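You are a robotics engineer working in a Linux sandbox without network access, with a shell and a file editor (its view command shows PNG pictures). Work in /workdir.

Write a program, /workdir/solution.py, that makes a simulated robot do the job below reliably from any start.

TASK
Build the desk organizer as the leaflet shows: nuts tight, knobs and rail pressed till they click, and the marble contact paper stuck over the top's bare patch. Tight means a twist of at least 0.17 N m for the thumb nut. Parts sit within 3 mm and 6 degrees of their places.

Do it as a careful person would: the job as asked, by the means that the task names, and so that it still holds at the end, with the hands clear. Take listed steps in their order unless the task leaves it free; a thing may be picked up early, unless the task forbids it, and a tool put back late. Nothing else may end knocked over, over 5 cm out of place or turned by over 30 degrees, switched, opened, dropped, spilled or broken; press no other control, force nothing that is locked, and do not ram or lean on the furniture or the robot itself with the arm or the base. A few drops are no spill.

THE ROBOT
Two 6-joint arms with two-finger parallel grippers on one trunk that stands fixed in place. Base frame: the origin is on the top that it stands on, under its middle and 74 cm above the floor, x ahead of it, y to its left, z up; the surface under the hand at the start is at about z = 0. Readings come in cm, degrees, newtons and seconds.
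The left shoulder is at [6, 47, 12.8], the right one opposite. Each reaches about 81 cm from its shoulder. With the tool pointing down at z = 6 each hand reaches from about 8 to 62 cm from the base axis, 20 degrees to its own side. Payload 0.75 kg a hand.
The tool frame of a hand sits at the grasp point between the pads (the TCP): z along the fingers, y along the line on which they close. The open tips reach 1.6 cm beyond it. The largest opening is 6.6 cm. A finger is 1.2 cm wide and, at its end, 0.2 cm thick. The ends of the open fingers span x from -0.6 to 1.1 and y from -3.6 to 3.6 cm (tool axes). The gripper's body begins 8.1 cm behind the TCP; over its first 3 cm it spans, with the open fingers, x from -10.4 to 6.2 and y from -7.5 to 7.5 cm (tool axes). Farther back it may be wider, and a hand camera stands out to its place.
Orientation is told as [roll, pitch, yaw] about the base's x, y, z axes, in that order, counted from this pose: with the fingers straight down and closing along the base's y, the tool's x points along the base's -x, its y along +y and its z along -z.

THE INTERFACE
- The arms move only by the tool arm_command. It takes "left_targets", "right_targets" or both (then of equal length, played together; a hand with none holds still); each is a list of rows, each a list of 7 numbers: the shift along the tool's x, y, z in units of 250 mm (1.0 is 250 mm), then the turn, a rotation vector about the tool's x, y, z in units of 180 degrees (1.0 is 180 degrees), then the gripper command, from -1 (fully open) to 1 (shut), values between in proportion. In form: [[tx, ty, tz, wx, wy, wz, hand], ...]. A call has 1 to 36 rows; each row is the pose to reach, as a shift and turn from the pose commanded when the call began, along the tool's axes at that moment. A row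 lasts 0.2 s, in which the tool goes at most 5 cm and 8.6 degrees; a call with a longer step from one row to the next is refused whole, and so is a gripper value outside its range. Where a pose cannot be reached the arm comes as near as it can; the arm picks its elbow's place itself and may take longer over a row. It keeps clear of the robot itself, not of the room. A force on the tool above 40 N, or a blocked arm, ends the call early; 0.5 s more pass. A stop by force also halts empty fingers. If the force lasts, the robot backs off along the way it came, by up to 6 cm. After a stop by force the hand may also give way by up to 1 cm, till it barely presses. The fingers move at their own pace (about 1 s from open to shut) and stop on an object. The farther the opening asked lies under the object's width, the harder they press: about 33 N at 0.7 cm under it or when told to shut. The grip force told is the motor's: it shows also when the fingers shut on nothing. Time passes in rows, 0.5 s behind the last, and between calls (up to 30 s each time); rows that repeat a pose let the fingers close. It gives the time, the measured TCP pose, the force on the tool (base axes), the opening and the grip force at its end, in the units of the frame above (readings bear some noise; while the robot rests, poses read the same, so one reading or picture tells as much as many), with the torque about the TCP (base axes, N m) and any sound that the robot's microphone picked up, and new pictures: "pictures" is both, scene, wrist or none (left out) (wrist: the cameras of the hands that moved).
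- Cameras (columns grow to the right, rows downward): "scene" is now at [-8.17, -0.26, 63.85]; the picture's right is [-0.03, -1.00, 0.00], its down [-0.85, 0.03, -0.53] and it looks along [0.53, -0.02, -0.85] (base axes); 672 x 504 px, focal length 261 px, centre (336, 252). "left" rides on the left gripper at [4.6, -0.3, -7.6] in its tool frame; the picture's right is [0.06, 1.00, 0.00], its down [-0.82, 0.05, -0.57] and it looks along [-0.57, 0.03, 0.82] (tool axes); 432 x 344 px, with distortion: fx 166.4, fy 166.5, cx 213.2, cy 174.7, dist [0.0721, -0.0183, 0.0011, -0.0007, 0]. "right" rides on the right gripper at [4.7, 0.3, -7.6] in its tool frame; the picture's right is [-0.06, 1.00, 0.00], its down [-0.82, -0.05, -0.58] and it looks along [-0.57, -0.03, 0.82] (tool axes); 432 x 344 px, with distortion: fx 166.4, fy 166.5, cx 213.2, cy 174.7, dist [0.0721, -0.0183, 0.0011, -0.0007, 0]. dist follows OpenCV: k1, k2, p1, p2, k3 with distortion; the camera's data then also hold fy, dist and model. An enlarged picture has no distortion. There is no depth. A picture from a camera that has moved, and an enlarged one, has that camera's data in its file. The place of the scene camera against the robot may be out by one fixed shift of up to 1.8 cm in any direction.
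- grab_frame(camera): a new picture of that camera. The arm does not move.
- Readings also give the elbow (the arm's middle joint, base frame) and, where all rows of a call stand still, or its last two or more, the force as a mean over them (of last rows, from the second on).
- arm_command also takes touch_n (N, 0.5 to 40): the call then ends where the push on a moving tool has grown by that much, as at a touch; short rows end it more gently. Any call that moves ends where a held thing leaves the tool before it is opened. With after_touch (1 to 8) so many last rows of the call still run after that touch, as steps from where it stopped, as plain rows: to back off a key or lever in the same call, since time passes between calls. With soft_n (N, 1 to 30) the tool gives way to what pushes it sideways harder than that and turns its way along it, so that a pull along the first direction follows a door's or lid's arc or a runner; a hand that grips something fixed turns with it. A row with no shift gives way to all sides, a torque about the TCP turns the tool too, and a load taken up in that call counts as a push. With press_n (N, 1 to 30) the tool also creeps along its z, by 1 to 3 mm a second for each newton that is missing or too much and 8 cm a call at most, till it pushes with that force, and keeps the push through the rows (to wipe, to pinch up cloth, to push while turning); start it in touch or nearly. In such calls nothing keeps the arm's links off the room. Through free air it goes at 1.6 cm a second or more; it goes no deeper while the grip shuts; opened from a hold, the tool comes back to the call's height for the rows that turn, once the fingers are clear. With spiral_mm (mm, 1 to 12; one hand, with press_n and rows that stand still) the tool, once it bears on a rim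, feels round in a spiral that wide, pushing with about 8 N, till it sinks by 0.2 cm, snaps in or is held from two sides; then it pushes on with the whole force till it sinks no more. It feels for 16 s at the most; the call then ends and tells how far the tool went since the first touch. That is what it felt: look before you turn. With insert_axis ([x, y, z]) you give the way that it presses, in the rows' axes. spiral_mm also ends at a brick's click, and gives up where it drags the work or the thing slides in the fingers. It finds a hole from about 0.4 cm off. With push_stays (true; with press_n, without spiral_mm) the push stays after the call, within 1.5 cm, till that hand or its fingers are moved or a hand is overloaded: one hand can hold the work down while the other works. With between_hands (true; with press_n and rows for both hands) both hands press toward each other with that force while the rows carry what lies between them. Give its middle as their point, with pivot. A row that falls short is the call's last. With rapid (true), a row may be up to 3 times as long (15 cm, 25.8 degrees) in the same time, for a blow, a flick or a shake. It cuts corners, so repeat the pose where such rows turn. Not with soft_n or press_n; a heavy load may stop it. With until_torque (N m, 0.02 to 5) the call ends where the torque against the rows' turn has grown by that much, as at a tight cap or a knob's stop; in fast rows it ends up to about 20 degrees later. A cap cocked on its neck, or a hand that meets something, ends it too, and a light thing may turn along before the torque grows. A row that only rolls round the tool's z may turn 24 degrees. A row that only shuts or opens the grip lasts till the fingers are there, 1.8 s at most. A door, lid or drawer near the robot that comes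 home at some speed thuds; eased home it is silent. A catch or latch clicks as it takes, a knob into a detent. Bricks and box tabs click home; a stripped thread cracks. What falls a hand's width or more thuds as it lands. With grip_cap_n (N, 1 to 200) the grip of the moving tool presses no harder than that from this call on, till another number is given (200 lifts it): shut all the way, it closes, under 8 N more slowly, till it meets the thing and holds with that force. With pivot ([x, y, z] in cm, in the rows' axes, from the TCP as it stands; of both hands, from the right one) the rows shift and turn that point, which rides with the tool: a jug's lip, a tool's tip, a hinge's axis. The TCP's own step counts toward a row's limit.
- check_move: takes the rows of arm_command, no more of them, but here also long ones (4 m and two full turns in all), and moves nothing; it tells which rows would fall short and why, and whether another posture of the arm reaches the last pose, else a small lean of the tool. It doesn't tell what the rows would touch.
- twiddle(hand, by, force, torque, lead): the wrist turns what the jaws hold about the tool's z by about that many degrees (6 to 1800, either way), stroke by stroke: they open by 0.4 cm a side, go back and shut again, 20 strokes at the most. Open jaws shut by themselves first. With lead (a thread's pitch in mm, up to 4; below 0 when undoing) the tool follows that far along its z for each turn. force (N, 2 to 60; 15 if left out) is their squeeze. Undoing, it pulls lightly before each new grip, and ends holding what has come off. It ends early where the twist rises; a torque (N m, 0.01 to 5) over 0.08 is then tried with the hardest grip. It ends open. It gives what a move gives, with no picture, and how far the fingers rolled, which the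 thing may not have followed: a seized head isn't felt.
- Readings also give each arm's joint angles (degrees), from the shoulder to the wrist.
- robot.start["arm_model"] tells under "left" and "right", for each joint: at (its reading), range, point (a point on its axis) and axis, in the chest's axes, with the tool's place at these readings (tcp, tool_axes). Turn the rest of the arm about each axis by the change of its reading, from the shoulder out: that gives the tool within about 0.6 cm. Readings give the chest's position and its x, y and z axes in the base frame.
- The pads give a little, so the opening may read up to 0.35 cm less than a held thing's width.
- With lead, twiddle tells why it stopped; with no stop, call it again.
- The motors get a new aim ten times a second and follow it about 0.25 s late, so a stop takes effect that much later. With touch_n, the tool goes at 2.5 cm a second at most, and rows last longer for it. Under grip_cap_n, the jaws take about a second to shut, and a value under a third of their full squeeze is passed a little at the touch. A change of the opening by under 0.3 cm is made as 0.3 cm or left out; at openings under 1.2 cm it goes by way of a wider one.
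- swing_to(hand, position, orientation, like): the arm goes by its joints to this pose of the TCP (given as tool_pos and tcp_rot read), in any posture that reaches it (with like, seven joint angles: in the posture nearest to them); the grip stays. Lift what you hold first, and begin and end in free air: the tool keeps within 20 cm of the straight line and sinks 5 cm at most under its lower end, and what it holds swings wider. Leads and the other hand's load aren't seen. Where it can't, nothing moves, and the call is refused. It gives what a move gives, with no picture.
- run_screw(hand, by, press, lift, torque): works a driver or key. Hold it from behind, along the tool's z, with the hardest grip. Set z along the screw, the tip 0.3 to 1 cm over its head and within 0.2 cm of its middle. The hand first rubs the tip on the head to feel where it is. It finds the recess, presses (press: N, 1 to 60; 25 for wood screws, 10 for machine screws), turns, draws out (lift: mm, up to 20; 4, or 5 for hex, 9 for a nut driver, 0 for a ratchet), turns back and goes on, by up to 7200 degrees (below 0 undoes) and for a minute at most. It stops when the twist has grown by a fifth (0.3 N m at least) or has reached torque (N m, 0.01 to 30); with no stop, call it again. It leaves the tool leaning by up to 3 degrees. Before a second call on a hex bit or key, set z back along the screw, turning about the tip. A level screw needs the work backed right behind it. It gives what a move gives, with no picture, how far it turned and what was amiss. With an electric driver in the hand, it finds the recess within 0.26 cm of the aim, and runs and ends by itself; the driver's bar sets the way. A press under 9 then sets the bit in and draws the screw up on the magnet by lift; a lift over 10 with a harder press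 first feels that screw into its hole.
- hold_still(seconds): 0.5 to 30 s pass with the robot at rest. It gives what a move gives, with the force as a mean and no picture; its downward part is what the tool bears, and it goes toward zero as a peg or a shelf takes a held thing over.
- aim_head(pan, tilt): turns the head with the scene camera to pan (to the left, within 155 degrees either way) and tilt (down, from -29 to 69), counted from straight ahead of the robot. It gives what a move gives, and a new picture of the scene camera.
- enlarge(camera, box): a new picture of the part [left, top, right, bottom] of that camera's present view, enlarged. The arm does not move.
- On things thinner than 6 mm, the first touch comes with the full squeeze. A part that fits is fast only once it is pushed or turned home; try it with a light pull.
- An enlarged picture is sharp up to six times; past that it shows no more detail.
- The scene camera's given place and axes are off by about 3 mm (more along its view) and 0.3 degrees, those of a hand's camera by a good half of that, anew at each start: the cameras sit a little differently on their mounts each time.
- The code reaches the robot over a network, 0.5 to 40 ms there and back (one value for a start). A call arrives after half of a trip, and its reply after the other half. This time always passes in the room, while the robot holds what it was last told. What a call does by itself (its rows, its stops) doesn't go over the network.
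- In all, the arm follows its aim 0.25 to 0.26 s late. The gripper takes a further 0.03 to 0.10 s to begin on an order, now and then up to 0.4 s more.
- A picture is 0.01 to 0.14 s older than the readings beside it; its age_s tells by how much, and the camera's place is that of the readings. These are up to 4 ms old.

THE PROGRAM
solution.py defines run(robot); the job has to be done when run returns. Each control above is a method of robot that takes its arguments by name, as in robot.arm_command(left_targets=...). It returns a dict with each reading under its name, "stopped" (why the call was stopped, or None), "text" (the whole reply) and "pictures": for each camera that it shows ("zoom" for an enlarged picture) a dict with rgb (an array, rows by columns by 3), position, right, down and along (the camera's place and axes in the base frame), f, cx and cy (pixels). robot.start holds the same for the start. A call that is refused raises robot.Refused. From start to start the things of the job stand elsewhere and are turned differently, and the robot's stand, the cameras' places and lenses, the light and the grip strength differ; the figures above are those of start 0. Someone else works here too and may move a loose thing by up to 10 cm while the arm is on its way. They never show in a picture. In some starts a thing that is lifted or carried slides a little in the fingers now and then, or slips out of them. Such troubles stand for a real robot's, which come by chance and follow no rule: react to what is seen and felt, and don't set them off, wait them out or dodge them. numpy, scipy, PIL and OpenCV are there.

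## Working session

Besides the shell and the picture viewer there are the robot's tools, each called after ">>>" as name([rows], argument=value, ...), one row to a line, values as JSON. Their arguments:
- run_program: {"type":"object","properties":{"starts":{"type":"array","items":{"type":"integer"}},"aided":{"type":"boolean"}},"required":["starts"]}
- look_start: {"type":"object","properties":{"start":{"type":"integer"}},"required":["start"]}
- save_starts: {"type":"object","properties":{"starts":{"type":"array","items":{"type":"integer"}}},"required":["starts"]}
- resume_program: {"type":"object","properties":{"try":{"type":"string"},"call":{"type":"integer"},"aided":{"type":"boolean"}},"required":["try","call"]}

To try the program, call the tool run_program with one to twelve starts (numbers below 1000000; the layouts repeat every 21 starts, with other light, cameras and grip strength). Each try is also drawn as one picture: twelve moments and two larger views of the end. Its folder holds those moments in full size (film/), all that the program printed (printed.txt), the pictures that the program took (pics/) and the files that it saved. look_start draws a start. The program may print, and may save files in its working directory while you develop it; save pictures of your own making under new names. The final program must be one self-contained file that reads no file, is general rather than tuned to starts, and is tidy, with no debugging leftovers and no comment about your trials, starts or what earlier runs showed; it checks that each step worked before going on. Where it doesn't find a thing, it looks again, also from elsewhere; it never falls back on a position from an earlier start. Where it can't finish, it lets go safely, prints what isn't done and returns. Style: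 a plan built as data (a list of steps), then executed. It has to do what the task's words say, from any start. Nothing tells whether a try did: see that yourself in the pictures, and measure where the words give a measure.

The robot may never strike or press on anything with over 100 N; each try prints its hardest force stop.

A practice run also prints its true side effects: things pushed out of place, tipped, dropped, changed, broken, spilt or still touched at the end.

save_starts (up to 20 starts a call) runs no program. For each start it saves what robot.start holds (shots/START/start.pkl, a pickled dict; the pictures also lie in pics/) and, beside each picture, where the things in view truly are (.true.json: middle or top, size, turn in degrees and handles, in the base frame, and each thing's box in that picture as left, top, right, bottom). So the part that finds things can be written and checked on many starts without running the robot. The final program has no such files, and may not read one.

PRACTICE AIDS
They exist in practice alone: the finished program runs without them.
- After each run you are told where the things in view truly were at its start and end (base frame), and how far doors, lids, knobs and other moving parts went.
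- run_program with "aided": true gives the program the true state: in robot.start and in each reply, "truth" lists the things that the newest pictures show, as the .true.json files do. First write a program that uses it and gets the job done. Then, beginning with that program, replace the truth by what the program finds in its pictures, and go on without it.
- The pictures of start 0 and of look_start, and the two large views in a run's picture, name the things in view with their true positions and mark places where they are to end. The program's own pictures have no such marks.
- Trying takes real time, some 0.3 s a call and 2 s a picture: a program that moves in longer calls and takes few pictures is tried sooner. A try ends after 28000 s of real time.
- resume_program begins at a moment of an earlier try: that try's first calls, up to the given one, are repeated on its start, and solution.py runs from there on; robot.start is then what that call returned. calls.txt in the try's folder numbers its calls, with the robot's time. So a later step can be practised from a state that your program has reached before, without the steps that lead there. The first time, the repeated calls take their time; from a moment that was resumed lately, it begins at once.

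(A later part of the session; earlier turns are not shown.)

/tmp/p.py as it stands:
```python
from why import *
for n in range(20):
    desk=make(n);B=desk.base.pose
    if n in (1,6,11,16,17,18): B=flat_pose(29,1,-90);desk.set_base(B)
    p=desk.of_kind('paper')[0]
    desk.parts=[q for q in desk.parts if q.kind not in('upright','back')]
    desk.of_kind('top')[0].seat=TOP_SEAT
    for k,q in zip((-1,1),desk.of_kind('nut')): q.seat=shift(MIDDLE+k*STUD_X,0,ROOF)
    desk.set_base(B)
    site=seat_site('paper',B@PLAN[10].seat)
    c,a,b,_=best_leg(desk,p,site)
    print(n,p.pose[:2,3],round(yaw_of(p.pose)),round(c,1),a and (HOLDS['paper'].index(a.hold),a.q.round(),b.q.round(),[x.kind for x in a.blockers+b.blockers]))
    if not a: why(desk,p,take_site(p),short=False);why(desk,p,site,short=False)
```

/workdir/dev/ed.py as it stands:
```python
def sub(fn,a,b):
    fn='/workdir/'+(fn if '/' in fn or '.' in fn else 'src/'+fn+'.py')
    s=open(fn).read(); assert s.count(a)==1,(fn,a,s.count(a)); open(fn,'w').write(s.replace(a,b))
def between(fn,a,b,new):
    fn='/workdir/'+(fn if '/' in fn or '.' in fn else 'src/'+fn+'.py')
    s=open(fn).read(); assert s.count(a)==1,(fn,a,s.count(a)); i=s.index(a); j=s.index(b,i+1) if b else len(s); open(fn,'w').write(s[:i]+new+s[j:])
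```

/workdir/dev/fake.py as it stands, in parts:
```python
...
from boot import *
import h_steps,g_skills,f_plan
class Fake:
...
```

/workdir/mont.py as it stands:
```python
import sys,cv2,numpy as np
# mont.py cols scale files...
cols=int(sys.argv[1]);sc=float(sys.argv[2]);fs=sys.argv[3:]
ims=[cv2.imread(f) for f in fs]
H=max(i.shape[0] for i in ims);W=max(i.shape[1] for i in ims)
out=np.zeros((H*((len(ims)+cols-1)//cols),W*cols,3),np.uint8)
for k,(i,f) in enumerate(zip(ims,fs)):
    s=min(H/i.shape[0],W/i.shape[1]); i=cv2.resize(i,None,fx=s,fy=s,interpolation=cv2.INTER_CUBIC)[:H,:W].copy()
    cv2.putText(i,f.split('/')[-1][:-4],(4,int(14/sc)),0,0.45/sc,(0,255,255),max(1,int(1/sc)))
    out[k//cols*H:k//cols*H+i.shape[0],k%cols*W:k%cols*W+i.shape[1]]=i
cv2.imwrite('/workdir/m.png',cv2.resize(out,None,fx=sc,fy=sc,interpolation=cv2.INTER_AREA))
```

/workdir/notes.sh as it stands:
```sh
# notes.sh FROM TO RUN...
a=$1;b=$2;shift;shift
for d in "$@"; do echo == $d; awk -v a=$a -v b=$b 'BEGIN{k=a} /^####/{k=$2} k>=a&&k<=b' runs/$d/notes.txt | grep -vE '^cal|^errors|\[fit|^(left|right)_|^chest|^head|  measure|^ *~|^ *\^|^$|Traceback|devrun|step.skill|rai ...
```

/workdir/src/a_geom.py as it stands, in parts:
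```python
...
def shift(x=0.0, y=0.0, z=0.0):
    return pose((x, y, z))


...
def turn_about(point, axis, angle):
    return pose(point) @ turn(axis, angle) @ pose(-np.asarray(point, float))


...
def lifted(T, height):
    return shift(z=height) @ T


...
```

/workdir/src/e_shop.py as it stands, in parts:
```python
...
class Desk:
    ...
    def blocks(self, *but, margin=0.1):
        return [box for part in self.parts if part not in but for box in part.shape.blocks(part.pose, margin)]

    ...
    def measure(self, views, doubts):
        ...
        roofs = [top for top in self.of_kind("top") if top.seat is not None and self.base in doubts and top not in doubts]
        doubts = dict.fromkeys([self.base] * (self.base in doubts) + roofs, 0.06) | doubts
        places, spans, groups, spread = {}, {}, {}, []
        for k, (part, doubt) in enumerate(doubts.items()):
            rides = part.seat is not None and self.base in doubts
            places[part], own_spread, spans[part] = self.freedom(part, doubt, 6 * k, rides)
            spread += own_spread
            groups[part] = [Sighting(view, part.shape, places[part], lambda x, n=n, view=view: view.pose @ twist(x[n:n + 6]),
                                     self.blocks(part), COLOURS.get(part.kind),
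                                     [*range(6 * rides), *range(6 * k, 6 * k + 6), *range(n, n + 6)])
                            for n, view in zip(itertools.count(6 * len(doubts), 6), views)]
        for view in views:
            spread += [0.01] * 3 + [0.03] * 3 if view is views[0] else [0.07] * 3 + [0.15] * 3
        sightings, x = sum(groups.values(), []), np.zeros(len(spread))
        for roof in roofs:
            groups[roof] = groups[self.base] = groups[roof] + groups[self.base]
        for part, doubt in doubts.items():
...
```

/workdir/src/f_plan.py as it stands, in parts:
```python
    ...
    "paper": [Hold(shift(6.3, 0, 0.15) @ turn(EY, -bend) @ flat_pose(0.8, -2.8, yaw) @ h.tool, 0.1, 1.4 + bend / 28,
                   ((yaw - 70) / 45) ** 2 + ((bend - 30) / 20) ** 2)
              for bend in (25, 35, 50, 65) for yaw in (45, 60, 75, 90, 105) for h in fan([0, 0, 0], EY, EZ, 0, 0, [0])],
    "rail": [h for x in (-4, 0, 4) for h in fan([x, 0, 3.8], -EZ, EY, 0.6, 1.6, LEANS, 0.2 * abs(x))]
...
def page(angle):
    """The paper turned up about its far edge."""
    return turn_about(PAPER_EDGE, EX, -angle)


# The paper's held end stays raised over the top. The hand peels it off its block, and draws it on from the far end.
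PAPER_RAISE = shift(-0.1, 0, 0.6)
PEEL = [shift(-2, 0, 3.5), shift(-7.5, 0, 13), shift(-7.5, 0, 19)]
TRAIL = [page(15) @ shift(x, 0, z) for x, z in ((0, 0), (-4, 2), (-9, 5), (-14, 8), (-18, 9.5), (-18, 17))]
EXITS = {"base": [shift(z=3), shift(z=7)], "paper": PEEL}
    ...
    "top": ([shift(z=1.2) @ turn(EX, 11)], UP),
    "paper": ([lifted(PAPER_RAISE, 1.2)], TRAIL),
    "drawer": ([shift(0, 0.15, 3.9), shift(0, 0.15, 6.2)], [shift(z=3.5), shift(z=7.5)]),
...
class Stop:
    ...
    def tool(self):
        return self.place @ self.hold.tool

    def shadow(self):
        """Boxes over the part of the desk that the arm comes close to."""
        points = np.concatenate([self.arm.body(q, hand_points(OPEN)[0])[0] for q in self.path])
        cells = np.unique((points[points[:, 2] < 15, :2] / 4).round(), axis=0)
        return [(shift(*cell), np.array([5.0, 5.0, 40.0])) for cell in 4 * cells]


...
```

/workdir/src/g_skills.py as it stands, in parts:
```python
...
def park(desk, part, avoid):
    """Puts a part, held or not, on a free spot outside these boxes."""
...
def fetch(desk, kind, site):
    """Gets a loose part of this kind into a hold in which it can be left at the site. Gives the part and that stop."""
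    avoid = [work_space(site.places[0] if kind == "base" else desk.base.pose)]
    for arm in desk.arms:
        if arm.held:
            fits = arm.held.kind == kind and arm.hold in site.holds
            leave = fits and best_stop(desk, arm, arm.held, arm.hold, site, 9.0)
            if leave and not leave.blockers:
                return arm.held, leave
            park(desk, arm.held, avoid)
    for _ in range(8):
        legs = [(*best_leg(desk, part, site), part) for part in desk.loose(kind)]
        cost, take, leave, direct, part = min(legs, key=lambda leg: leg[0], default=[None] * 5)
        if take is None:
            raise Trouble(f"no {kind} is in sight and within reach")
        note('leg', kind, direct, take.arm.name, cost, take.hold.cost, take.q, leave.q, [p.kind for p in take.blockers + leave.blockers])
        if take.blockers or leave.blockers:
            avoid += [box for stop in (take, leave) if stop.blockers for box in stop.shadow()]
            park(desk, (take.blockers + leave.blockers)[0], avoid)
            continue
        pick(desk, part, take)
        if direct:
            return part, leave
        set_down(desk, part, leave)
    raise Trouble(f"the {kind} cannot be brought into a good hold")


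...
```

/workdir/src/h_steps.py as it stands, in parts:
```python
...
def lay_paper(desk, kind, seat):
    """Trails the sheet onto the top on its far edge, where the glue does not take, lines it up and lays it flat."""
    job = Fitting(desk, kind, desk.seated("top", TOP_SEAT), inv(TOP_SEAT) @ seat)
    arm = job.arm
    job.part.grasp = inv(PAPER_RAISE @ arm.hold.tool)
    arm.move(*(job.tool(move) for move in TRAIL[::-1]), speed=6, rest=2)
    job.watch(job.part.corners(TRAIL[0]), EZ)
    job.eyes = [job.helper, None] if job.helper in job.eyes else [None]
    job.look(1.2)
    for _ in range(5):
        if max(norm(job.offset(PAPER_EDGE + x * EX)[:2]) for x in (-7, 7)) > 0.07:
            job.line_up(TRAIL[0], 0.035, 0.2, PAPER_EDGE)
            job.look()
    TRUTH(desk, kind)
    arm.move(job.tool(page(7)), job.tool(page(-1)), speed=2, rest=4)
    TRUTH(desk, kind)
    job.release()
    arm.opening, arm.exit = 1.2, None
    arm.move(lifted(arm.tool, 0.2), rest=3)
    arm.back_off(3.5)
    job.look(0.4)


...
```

View /workdir/m.png

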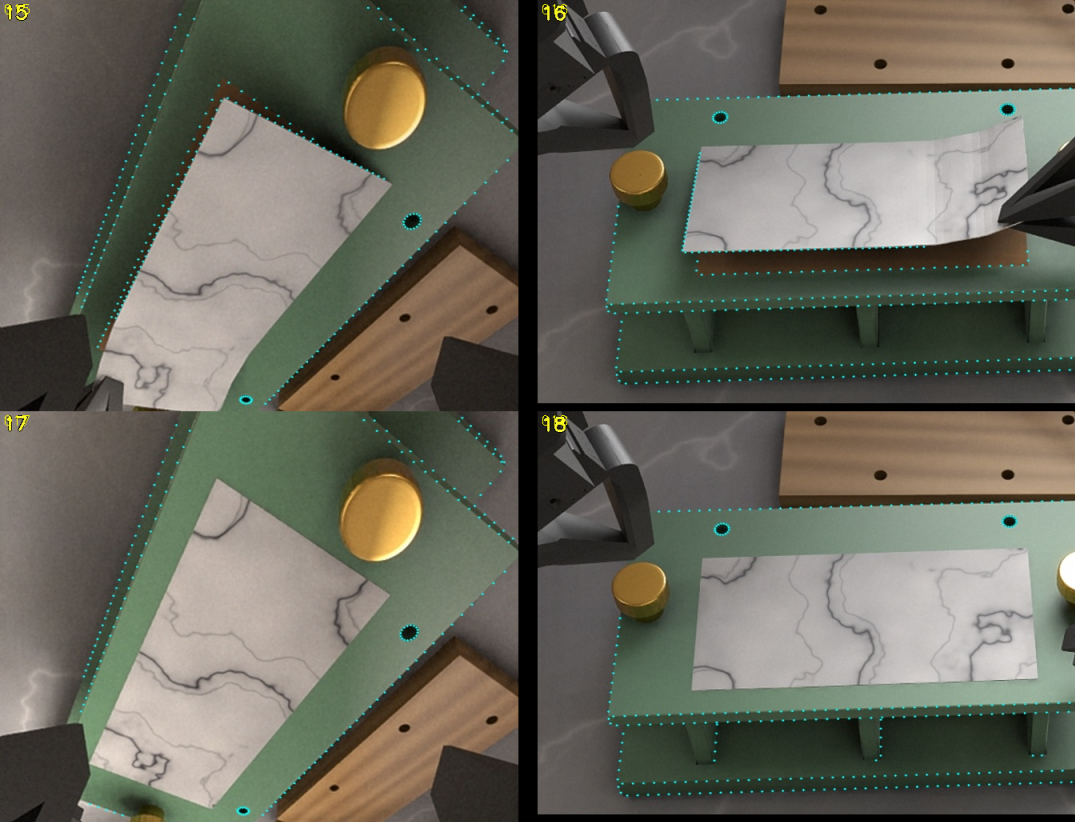

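```bash
cd /workdir; cat > /tmp/e.py <<'EOF'
from ed import *
sub('f_plan','''TRAIL = [page(15) @ shift(x, 0, z) for x, z in ((0, 0), (-4, 2), (-9, 5), (-14, 8), (-18, 9.5), (-18, 17))]''',
'''TRAIL = [page(15) @ shift(x, 0, z) @ turn_about(6.3 * EX, EY, flatter)
         for x, z, flatter in ((0, 0, 0), (-4, 2, 0), (-9, 5, 8), (-14, 8, 15), (-18, 9.5, 20), (-18, 17, 25))]''')
sub('e_shop','self.blocks(part), COLOURS.get(part.kind),','self.blocks(part, margin=-0.3 if part.kind == "paper" else 0.1), COLOURS.get(part.kind),')
sub('g_skills','''            avoid += [box for stop in (take, leave) if stop.blockers for box in stop.shadow()]
            park(desk, (take.blockers + leave.blockers)[0], avoid)''','''            park(desk, (take.blockers + leave.blockers)[0], avoid + take.shadow() + leave.shadow())''')
EOF
cd dev; python3 - < /tmp/e.py; python3 - < /tmp/p.py | sed 's/array//g;s/  */ /g' | cut -c1-150; (python3 fake.py 0 1 2 3 4 5 6 7 8 9 > /tmp/f1.txt 2>&1 &  python3 fake.py 10 11 12 13 14 15 16 17 18 19 > /tmp/f2.txt 2>&1 &)
```

```text
0 [ 35.8 -26.8] -98 4.8 (33, ([ 28., -22., 153., 2., 11., 41.]), ([ 71., 12., 107., -37., 33., 101.]), [])
1 [ 36.6 -23.1] -96 2.4 (27, ([ 9., -3., 136., 54., 50., -22.]), ([ 58., 10., 111., 42., 31., 27.]), [])
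2 [ 33.9 -26.2] -89 2.4 (27, ([ 1., -4., 137., 49., 58., -31.]), ([ 62., 10., 111., 40., 28., 31.]), [])
3 [ 26.9 -34.3] -93 6.3 (17, ([-33., -5., 150., 47., 76., -60.]), ([ 47., 10., 121., 85., 35., -23.]), ['drawer'])
4 [ 35.6 -37.2] -92 3.3 (25, ([-25., -8., 143., 52., 59., -51.]), ([ 49., -7., 133., 45., 17., 16.]), [])
5 [ 40.8 -37.7] -88 2.4 (17, ([-24., 18., 117., 48., 82., -50.]), ([ 38., -1., 135., 89., 37., -30.]), [])
6 [ 36.6 -32.6] -95 6.4 (17, ([-20., 6., 136., 57., 71., -51.]), ([ 55., 10., 121., 90., 28., -22.]), ['rail'])
7 [ 25.2 -34.2] -102 4.8 (29, ([-21., -15., 150., 36., 74., -34.]), ([ 51., 12., 110., 52., 48., 14.]), [])
8 [ 30.9 -28.5] -62 2.3 (17, ([ -6., 15., 122., 43., 84., -55.]), ([ 51., 12., 118., 88., 28., -20.]), [])
9 [ 43.6 -25.8] -87 3.7 (37, ([ 9., 9., 112., 29., 59., -9.]), ([73., 16., 96., 1., 43., 88.]), [])
10 [ 38.5 -26. ] -86 2.4 (17, ([ -6., 12., 127., 59., 70., -46.]), ([ 53., 11., 120., 88., 30., -22.]), [])
11 [ 38.5 -29.1] -90 3.6 (17, ([-11., 10., 129., 58., 71., -48.]), ([ 55., 10., 121., 90., 28., -23.]), [])
12 [ 38.4 -27.6] -87 2.3 (17, ([ -9., 11., 127., 58., 71., -47.]), ([ 51., 18., 108., 80., 32., -14.]), [])
13 [ 39.4 -28.7] -81 6.4 (17, ([ -9., 16., 119., 53., 77., -47.]), ([ 57., 10., 121., 92., 27., -23.]), ['drawer'])
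14 [ 39.7 -31.6] -74 2.3 (17, ([-12., 21., 111., 46., 85., -49.]), ([ 46., 7., 126., 87., 35., -26.]), [])
15 [ 38.1 -29.4] -98 3.3 (35, ([ 9., -14., 141., 34., 34., -4.]), ([ 70., 2., 117., -11., 34., 80.]), [])
16 [ 26. -31.] -75 2.4 (17, ([-18., 2., 141., 44., 79., -59.]), ([ 55., 10., 121., 90., 28., -22.]), [])
17 [ 40.5 -28. ] -108 2.6 (17, ([ -7., 2., 141., 75., 56., -45.]), ([ 55., 10., 121., 90., 28., -23.]), [])
18 [ 35.3 -27.5] -103 2.5 (17, ([ -9., -3., 148., 71., 60., -48.]), ([ 55., 10., 121., 90., 28., -22.]), [])
19 [ 39.1 -27.4] -75 2.4 (17, ([ -6., 19., 115., 51., 80., -47.]), ([ 52., 12., 118., 88., 30., -21.]), [])
```

>>> resume_program(try="025_start0", call=484, aided=true)

```text
start 0: the program ran to its end; ended at 572 s after 9 calls; force stops 0; side effects: none; picture: runs/038_start0/film.png
truly, at the start (base frame, cm): organizer base middle [32.0, 0.7, 4.2], turned -87.0 degrees; short upright middle [27.4, 40.1, 3.6], turned -81.0 degrees; short upright middle [29.4, 27.7, 3.6], turned -81.0 degrees; short upright middle [32.9, 34.6, 3.6], turned -81.0 degrees; back panel middle [37.5, 35.4, 3.6], turned -81.0 degrees; top panel middle [42.0, 36.1, 6.6], turned -81.0 degrees; little drawer middle [48.3, -28.7, 4.9], turned 103.0 degrees; little drawer middle [32.0, -45.2, 4.9], turned -179.0 degrees; tall cup middle [16.0, -27.1, 4.5], turned -104.0 degrees; short cup middle [8.9, -7.8, 2.3], turned -84.0 degrees; marble contact paper middle [35.8, -26.8, 6.0], turned -98.0 degrees; thumb nut middle [22.2, -8.1, 1.1], turned 173.0 degrees; thumb nut middle [63.0, -26.9, 1.1], turned 103.0 degrees; drawer knob middle [53.0, 30.0, 1.3], turned 25.0 degrees; drawer knob middle [19.3, 10.4, 1.3], turned 72.0 degrees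; brass rail middle [49.3, -5.3, 2.1], turned 46.0 degrees
truly, at the end (base frame, cm): organizer base middle [32.1, 0.5, 4.2], turned -88.0 degrees; short upright middle [31.8, -4.1, 3.8], turned -178.0 degrees; short upright middle [31.3, 11.9, 3.8], turned -178.0 degrees; short upright middle [31.5, 3.9, 3.8], turned 2.0 degrees; back panel middle [36.9, 4.0, 3.8], turned -88.0 degrees; top panel middle [32.0, 3.9, 7.0], turned -88.0 degrees; little drawer middle [48.3, -28.7, 4.9], turned 103.0 degrees; little drawer middle [32.0, -45.2, 4.9], turned -179.0 degrees; tall cup middle [16.0, -27.1, 4.5], turned -104.0 degrees; short cup middle [8.9, -7.8, 2.3], turned -84.0 degrees; marble contact paper middle [35.8, -26.8, 6.0], turned -98.0 degrees; thumb nut middle [31.6, 14.1, 8.4], turned 7.0 degrees; thumb nut middle [32.3, -6.3, 8.4], turned 1.0 degrees; drawer knob middle [53.0, 30.0, 1.3], turned 25.0 degrees; drawer knob middle [19.3, 10.4, 1.3], turned 72.0 degrees; brass rail middle [49.3, -5.3, 2.1], turned 46.0 degrees
10 lay the paper over the patch FAILED Trouble('the fingers missed the paper') call 491
```

```bash
cd /workdir; sh notes.sh 10 20 038_start0; cat /tmp/f1.txt /tmp/f2.txt
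```

```text
== 038_start0
#### 10 lay the paper over the patch call 484 t 0
leg paper True right 3.62 3.07 [15.88 -17.62 144.47 35.09 30.99 2.] [61.69 11.21 103.2 2.91 35.62 62.18] []
 gripped paper .8 [-.07 -.64 -.23 .61 -.02 .63]
 File "/workdir/src/g_skills.py", line 148, in __init__
 self.part, self.stop = fetch(desk, kind, site)
 File "/workdir/src/g_skills.py", line 102, in fetch
 pick(desk, part, take)
 File "/workdir/src/g_skills.py", line 37, in pick
d_arm.Trouble: the fingers missed the paper
 TRUE paper [27.41 2.74 6.] yaw -10 tilt 0 [6.0, 6.1]
0 <32,1,-87:11> nut*R5 papeR5 drawR5 PARK:knob draw*R4 sim 760 cpu 23
10 <30,1,-89:11> topL6 PARK:rail nut*R4 draw*R8 drawR5 PARK:short cup [10s] draw*R5 sim 807 cpu 32
```

```bash
cd /workdir; pkill -f fake.py; cat > /tmp/e.py <<'EOF'
from ed import *
sub('f_plan','for bend in (25, 35, 50, 65) for','for bend in (25, 35) for')
sub('f_plan','((yaw - 70) / 45) ** 2 + ((bend - 30) / 20) ** 2)','((yaw - 70) / 45) ** 2)')
sub('f_plan','([lifted(PAPER_RAISE, 1.2)], TRAIL)','([shift(-0.1 - steeper / 100, 0, 1.8) @ turn_about(6.3 * EX, EY, -steeper) for steeper in (0, 12, 24)], TRAIL)')
sub('f_plan','PAPER_RAISE = shift(-0.1, 0, 0.6)\n','')
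sub('f_plan',"# The paper's held end stays raised over the top. The hand peels it off its block, and draws it on from the far end.","# The hand peels the paper off its block by one end, and draws it onto the top from beyond the other end.")
sub('h_steps','job.part.grasp = inv(PAPER_RAISE @ arm.hold.tool)','job.part.grasp = inv(lifted(job.stop.tool, -1.2)) @ job.place')
sub('h_steps','job.tool(page(7)), job.tool(page(-1))','job.tool(page(7)), job.tool(page(-2))')
EOF
cd dev; python3 - < /tmp/e.py; python3 - < /tmp/p.py | sed 's/array//g;s/  */ /g' | cut -c1-150 | awk '{print $1,$6,$7,$NF}' | tr '\n' ';'; (python3 fake.py 0 1 2 3 4 5 6 7 8 9 > /tmp/f1.txt 2>&1 &  python3 fake.py 10 11 12 13 14 15 16 17 18 19 > /tmp/f2.txt 2>&1 &)
```

```text
0 5.4 (15, ['drawer']);1 2.7 (17, []);2 2.2 (13, []);3 5.8 (17, ['drawer']);4 2.1 (13, []);5 1.3 (15, []);6 5.8 (17, ['rail']);7 7.5 (19, ['drawer']);8 1.2 (14, []);9 5.5 (15, ['drawer']);10 -86 1.3 []);11 3.5 (17, []);12 2.2 (15, []);13 5.3 (15, ['drawer']);14 1.8 (17, []);15 2.2 (13, []);16 1.2 (15, []);17 -108 2.0 []);18 1.9 (17, []);19 1.2 (15, []);
```

>>> resume_program(try="025_start0", call=484, aided=true)

```text
start 0: the program ran to its end; ended at 896 s after 238 calls; force stops 1, the hardest at 40 N; side effects: none; picture: runs/039_start0/film.png
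truly, at the start (base frame, cm): organizer base middle [32.0, 0.7, 4.2], turned -87.0 degrees; short upright middle [27.4, 40.1, 3.6], turned -81.0 degrees; short upright middle [29.4, 27.7, 3.6], turned -81.0 degrees; short upright middle [32.9, 34.6, 3.6], turned -81.0 degrees; back panel middle [37.5, 35.4, 3.6], turned -81.0 degrees; top panel middle [42.0, 36.1, 6.6], turned -81.0 degrees; little drawer middle [48.3, -28.7, 4.9], turned 103.0 degrees; little drawer middle [32.0, -45.2, 4.9], turned -179.0 degrees; tall cup middle [16.0, -27.1, 4.5], turned -104.0 degrees; short cup middle [8.9, -7.8, 2.3], turned -84.0 degrees; marble contact paper middle [35.8, -26.8, 6.0], turned -98.0 degrees; thumb nut middle [22.2, -8.1, 1.1], turned 173.0 degrees; thumb nut middle [63.0, -26.9, 1.1], turned 103.0 degrees; drawer knob middle [53.0, 30.0, 1.3], turned 25.0 degrees; drawer knob middle [19.3, 10.4, 1.3], turned 72.0 degrees; brass rail middle [49.3, -5.3, 2.1], turned 46.0 degrees
truly, at the end (base frame, cm): organizer base middle [32.1, 0.4, 4.2], turned -88.0 degrees; short upright middle [31.3, 11.8, 3.8], turned -178.0 degrees; short upright middle [31.5, 3.8, 3.8], turned 2.0 degrees; back panel middle [36.9, 4.0, 3.8], turned -88.0 degrees; top panel middle [32.0, 3.8, 7.0], turned -88.0 degrees; little drawer middle [31.3, 7.8, 4.0], turned -88.0 degrees; little drawer middle [26.2, -0.5, 4.0], turned -88.0 degrees; tall cup middle [21.8, -29.1, 2.2], turned -110.0 degrees; short cup middle [8.9, -7.8, 2.3], turned -84.0 degrees; marble contact paper middle [31.2, 3.7, 7.4], turned -88.0 degrees; thumb nut middle [31.6, 14.0, 8.4], turned 7.0 degrees; thumb nut middle [32.3, -6.4, 8.4], turned 2.0 degrees; drawer knob middle [53.0, 30.0, 1.3], turned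 25.0 degrees; drawer knob middle [24.3, 21.2, 1.3], turned 90.0 degrees; brass rail middle [36.6, 4.0, 8.9], turned 92.0 degrees; fittings block middle [46.6, 0.3, 0.9], turned -90.0 degrees
16 push the right drawer in FAILED Trouble('the left arm was stopped: stopped in row 4 (left hand): the force on the tool passed its limit at 40 N (the readings are from after the stop) call 720
```

```bash
cd /workdir; sh notes.sh 10 20 039_start0; cat /tmp/f1.txt /tmp/f2.txt
```

```text
== 039_start0
#### 10 lay the paper over the patch call 484 t 0
leg paper True right 5.47 .01 [-7.63 -6.96 153.72 89.7 51.59 -62.7] [60.49 9.71 107.59 9.2 27.59 57.34] ['drawer']
park drawer [32. -45.2] [11. -31.5]
 gripped drawer 4.65 [.05 -.02 -.22 -.17 -.43 -.38]
leg paper True right 1.47 .01 [-7.63 -6.96 153.72 89.7 51.59 -62.7] [60.49 9.71 107.59 9.2 27.59 57.34] []
 gripped paper .0 [-.13 .22 .03 -.79 -.05 .12]
 seen [-.16 .05 .98 -14.27 .15 .95]
 lined [.11 .1 .02 -.02 .09 -.63]
 seen [.1 .25 1.01 -14.84 .24 -.58]
 lined [.22 .12 .05 .33 .07 -.49]
 seen [.21 .23 1. -14.53 .15 -.35]
 lined [-.06 .01 .05 -.05 .09 .11]
 seen [-.06 .19 1.01 -15.03 .18 .04]
 lined [-.01 -.03 .04 -.18 -.17 .47]
 seen [-.02 .11 1.03 -15.16 -.01 .44]
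 lined [.01 .01 .03 -.16 -.2 .19]
 seen [. .13 1.01 -14.92 .11 .29]
 TRUE paper [-3.92 -.56 9.3] yaw 0 tilt 16 [7.4, 11.3]
 TRUE paper [-3.83 -.77 8.5] yaw -1 tilt 2 [7.4, 9.5]
 seen [.09 .13 .06 .38 -.1 -.55]
 TRUE paper [-3.33 -.78 7.4] yaw 0 tilt 0 [7.4, 7.4]
#### 11 press the paper down call 555 t 639.3
reach top left .09 [59.43 32.41 68.76 -.17 79.97 2.45] []
 sits paper [.1 .11 .09 .45 -.03 -.55]
 TRUE paper [-3.33 -.78 7.4] yaw 0 tilt 0 [7.4, 7.4]
#### 12 press the rail in call 567 t 678.3
leg rail True right .31 .11 [42.56 44.38 56.52 5.62 63.09 -5.78] [54.51 42.64 46.83 14.13 77.61 -40.27] []
 gripped rail .45 [-.06 -.1 -.03 .55 -.35 .05]
 seen [.03 -.26 1.16 -2.23 -.62 .13]
 lined [-.03 -.02 -.07 .16 .13 -.11]
 seen [-.02 -.06 .81 -.51 .05 -.]
 lined [-.03 .13 .06 .36 .01 -.16]
 feel [-.1 .13 .65]
 feel [.04 -.07 .19]
 felt [.04 -.07 .19]
 press 8 [36.77 3.64 11.53] [-2.1, -3.9, 2.1] 
 press 14 [36.77 3.65 11.51] [4.8, 6.7, 13.3] 
 press 20 [36.78 3.66 11.49] [4.9, 5.9, 17.1] 
 seen [.03 . .05 .06 -.26 -.17]
 TRUE rail [-3.44 4.62 8.9] yaw -180 tilt 0 [6.8, 10.9]
#### 13 slide the left drawer in call 600 t 718.5
leg drawer False right 8.36 .0 [22.46 22.45 83.29 4.86 73.34 -82.66] [75.54 26.61 76.12 4.87 76.09 33.44] []
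 gripped drawer 4.65 [.09 .03 .18 -.34 .05 .54]
leg drawer True left 5.23 .0 [95.25 25.87 132.08 47.26 -73.75 74.86] [68.67 19.6 95.77 -.34 65.65 -18.4] ['knob']
park knob [19.3 10.4] [24.5 21.]
 gripped knob 1.62 [.04 .03 -.01 -.05 -.24 .49]
leg drawer True left 1.23 .0 [95.25 25.87 132.08 47.26 -73.75 74.86] [68.67 19.6 95.77 -.34 65.65 -18.4] []
 gripped drawer .85 [.08 -.01 .06 .24 -.15 -.05]
 seen [-.11 .44 11.14 .28 .15 -.12]
 lined [-.01 -.03 -.05 -.09 .34 -.02]
 seen [.18 .23 10.31 -.29 5.42 -.03]
 seen [.1 .25 7.31 -.05 .13 -.11]
 TRUE drawer [-7.44 -6.74 3.9] yaw -1 tilt 100 [.7, 7.0]
 TRUE drawer [31.04 -22.3 4.9] yaw -112 tilt 0 [.0, 9.7]
#### 14 push the left drawer in call 655 t 800.8
reach drawer right 2.43 [81.35 42.33 57.2 -15.36 76.6 -8.52] []
 drawer out [-.04 .14 6.4 .35 .1 -.27]
reach drawer left 1.13 [86.46 26.16 106.96 -59.4 64.13 36.04] []
 drawer out [-.06 -. 2.29 -.28 -.5 .44]
 drawer out [-.33 .15 .82 .16 2.87 -.1]
 drawer out [-.04 -.01 .09 -.03 -.31 -.41]
 sits drawer [. . .09 -.03 -.31 -.41]
 TRUE drawer [-7.42 -.54 4.] yaw 0 tilt 90 [1.6, 6.3]
 TRUE drawer [31.04 -22.3 4.9] yaw -112 tilt 0 [.0, 9.7]
#### 15 slide the right drawer in call 675 t 829.2
leg drawer False right 4.31 .0 [71.84 -34.54 145.98 4.89 67.4 -90.31] [75.46 26.45 76.37 4.87 75.99 53.36] []
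 gripped drawer 4.65 [-.04 .13 .27 -.85 .28 -.29]
leg drawer True left 1.13 .0 [81.37 23.14 139.71 11.72 -72.2 87.47] [71.84 33.76 72.12 -.35 75.17 -14.86] []
 gripped drawer .85 [-.11 -.07 .08 .58 -.04 -.19]
 seen [-.1 .6 10.87 .53 .23 -.14]
 lined [.02 -.02 .04 -.32 .04 .27]
 seen [.16 .27 9.91 -.51 5.1 .23]
 seen [-.02 .11 6.05 .55 1.39 -.34]
 TRUE drawer [-7.42 -.54 4.] yaw 0 tilt 90 [1.6, 6.3]
 TRUE drawer [.69 -5.93 4.] yaw 0 tilt 98 [1.0, 7.0]
#### 16 push the right drawer in call 719 t 894.9
reach drawer right 3.95 [59.63 12.74 138.42 -18.21 -31.56 -15.3] []
 File "/workdir/src/g_skills.py", line 19, in retire
 desk.travel(arm, Arm.REST)
 File "/workdir/src/e_shop.py", line 330, in travel
 arm.play([*(straight - raises[:, None] * np.eye(6)[1]), q], rest=rest)
 File "/workdir/src/d_arm.py", line 190, in play
d_arm.Trouble: the left arm was stopped: stopped in row 4 (left hand): the force on the tool passed its limit at 40 N (the readings are from after the stop) (hand on the 
 TRUE drawer [-7.42 -.54 4.] yaw 0 tilt 90 [1.6, 6.3]
 TRUE drawer [.69 -5.93 4.] yaw 0 tilt 98 [1.0, 7.0]
0 <32,1,-87:10> nut*R5 papeR5 PARK:drawer draw*R8 drawL5 PARK:knob [9s] draw*R4 sim 799 cpu 27
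1 <23,3,-12:7> <30,3,-90:9> <29,2,-75:9> <26,1,-60:10> <24,-2,-45:9> baseR4 PARK:knob [8s] nut*R4 nut*R4 draw*R4 draw*R4 sim 803 cpu 29
2 <27,2,-90:10> topL6 PARK:rail draw*R4 [6s] draw*R10 drawR6 PARK:short cup 
   !!press the right knob in: Trouble('no knob is in sight and within reach')
 [8s] sim 736 cpu 34
3 <32,-2,-88:11> nut*R4 papeR6 PARK:drawer sim 736 cpu 18
4 <32,-11,-90:16> <31,-7,-90:15> <30,-7,-75:13> <27,-9,-60:13> <24,-6,-45:9> baseR8 PARK:short cup baseR4 PARK:nut [7s] draw*R4 knobR4 sim 783 cpu 19
5 <32,-10,-95:36> <30,-5,-90:11> <30,-5,-75:32> <29,-5,-60:32> <27,-3,-45:8> drawR12 PARK:knob drawR8 PARK:knob drawR4 sim 766 cpu 22
6 <32,-6,94:85> <30,-4,-90:10> <30,-4,-75:32> <28,-5,-60:32> <25,1,-45:9> [6s] topL4 nut*R4 draw*R4 draw*R4 sim 780 cpu 26
7 <28,-2,-91:13> nut*R4 nutR5 PARK:drawer papeR8 PARK:drawer papeR4 draw*R4 [8s] sim 771 cpu 28
8 <33,0,-94:11> draw*R4 draw*R8 drawR5 PARK:knob sim 764 cpu 23
9 <25,4,-106:11> nut*R4 papeR5 PARK:drawer drawR4 draw*R5 sim 773 cpu 18
10 <30,1,-89:9> topL6 PARK:rail nut*R4 draw*R8 drawR5 PARK:short cup [9s] draw*R5 sim 808 cpu 32
11 <17,11,-90:8> nut*R4 draw*R5 knob*R6 
   !!set the tall cup in: Trouble('the left arm finds no free way')
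 sim 741 cpu 19
12 <34,4,-90:12> topL4 nut*R4 drawR5 PARK:short cup [10s] draw*R5 knobR4 sim 769 cpu 27
13 <28,2,-90:11> nut*R4 papeR5 PARK:drawer draw*R4 knobR4 sim 751 cpu 21
14 <31,-4,-90:12> 
   !!fit the back panel: Trouble('the left arm does not reach that far')
 topL5 
   !!press the top down: Trouble('the right arm does not reach that far')
 nut*R5 drawR7 PARK:knob drawR8 PARK:short cup drawR4 sim 712 cpu 20
15 <26,-4,-90:12> topL6 PARK:rail drawR5 draw*R5 
   !!press the left knob in: Trouble('no knob is in sight and within reach')
 [12s] 
   !!press the right knob in: Trouble('no knob is in sight and within reach')
 sim 676 cpu 33
16 <23,1,86:35> <23,1,-90:33> <22,-4,-75:39> <21,-5,-60:10> <30,1,-45:7> baseR6 PARK:drawer [7s] nut*R5 drawR13 PARK:tall cup drawR9 PARK:short cup drawR5 [9s] (R4) (R5) sim 822 cpu 33
17 <21,0,102:82> <30,1,-90:9> <30,1,-75:9> <28,-2,-60:14> <27,-6,-45:9> topL5 nut*R4 draw*R4 draw*R4 sim 783 cpu 26
18 <23,6,-129:12> <30,1,-90:9> <30,1,-75:10> <28,-1,-60:11> <26,-4,-45:8> nut*R4 draw*R4 sim 770 cpu 21
19 <32,1,-91:9> nut*R4 sim 709 cpu 18
```

```bash
cd /workdir; grep -n -iE 'heard|stopped|REFUSED' runs/039_start0/log.txt | cut -c1-330
```

```text
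236:720 t896.2 arm_command {'left_targets': 21} stopped in row 4 (left hand): the force on the tool passed its limit at 40 N (the readings are from after the stop) (hand on the other arm); the commanded pose is now the measured one left joints allow a turn about the tool's z of: [150.0, -190.0] | stops so far: 1, the hardest at 
```

View /workdir/runs/039_start0/film.png

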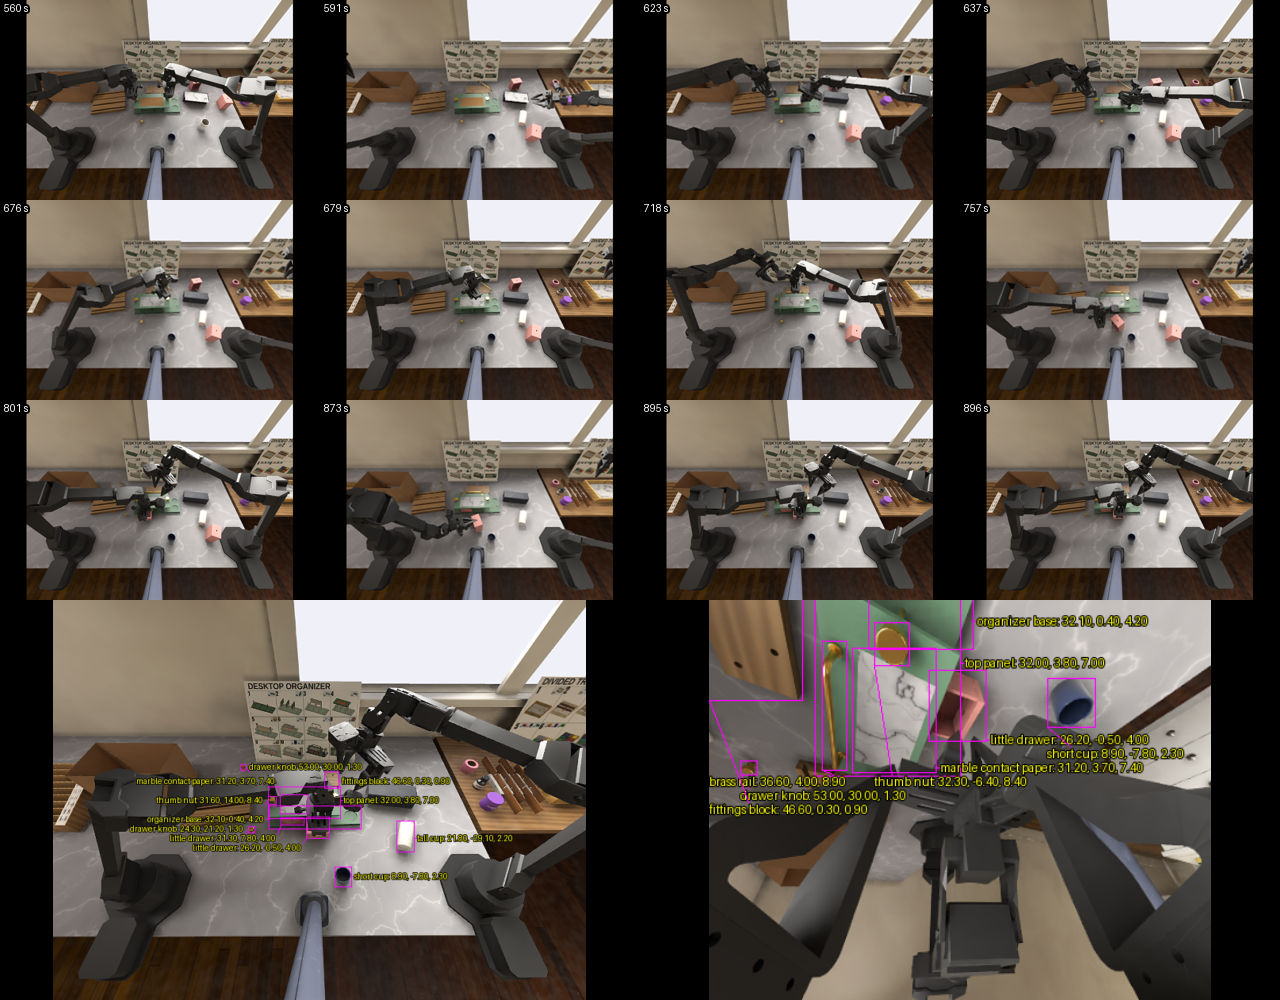

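```bash
cd /workdir; awk '/^#### 14/,/^#### 15/' runs/039_start0/notes.txt | grep -E 'fit|measure dr|drawer out' ; n=$(awk '/^#### 14/,/^#### 15/' runs/039_start0/notes.txt | grep -oE 'fit [0-9]+' | tail -1 | cut -d' ' -f2); python3 mont.py 2 0.9 runs/039_start0/fits/0$((n-2)).jpg runs/039_start0/fits/0$((n-1)).jpg runs/039_start0/fits/0$n.jpg runs/039_start0/fits/0$((n+1)).jpg
```

```text
  [fit 49 call 660]
  measure drawer 0.8 [99, 0] [-0.23  0.03  0.14  0.28 -0.34  0.1 ]
  drawer out [-0.04  0.14  6.4   0.35  0.1  -0.27]
  [fit 51 call 667]
  measure drawer 0.84 [53, 44] [-0.19  0.05  0.   -0.45  0.26 -0.5 ]
  drawer out [-0.06 -0.    2.29 -0.28 -0.5   0.44]
  [fit 53 call 670]
  measure drawer 0.85 [12, 33] [-0.23  0.31  0.16  0.1  -0.16  2.87]
  drawer out [-0.33  0.15  0.82  0.16  2.87 -0.1 ]
  [fit 55 call 673]
  measure drawer 0.73 [8, 0] [ 0.    0.    0.    0.4   0.05 -0.31]
  drawer out [-0.04 -0.01  0.09 -0.03 -0.31 -0.41]
```

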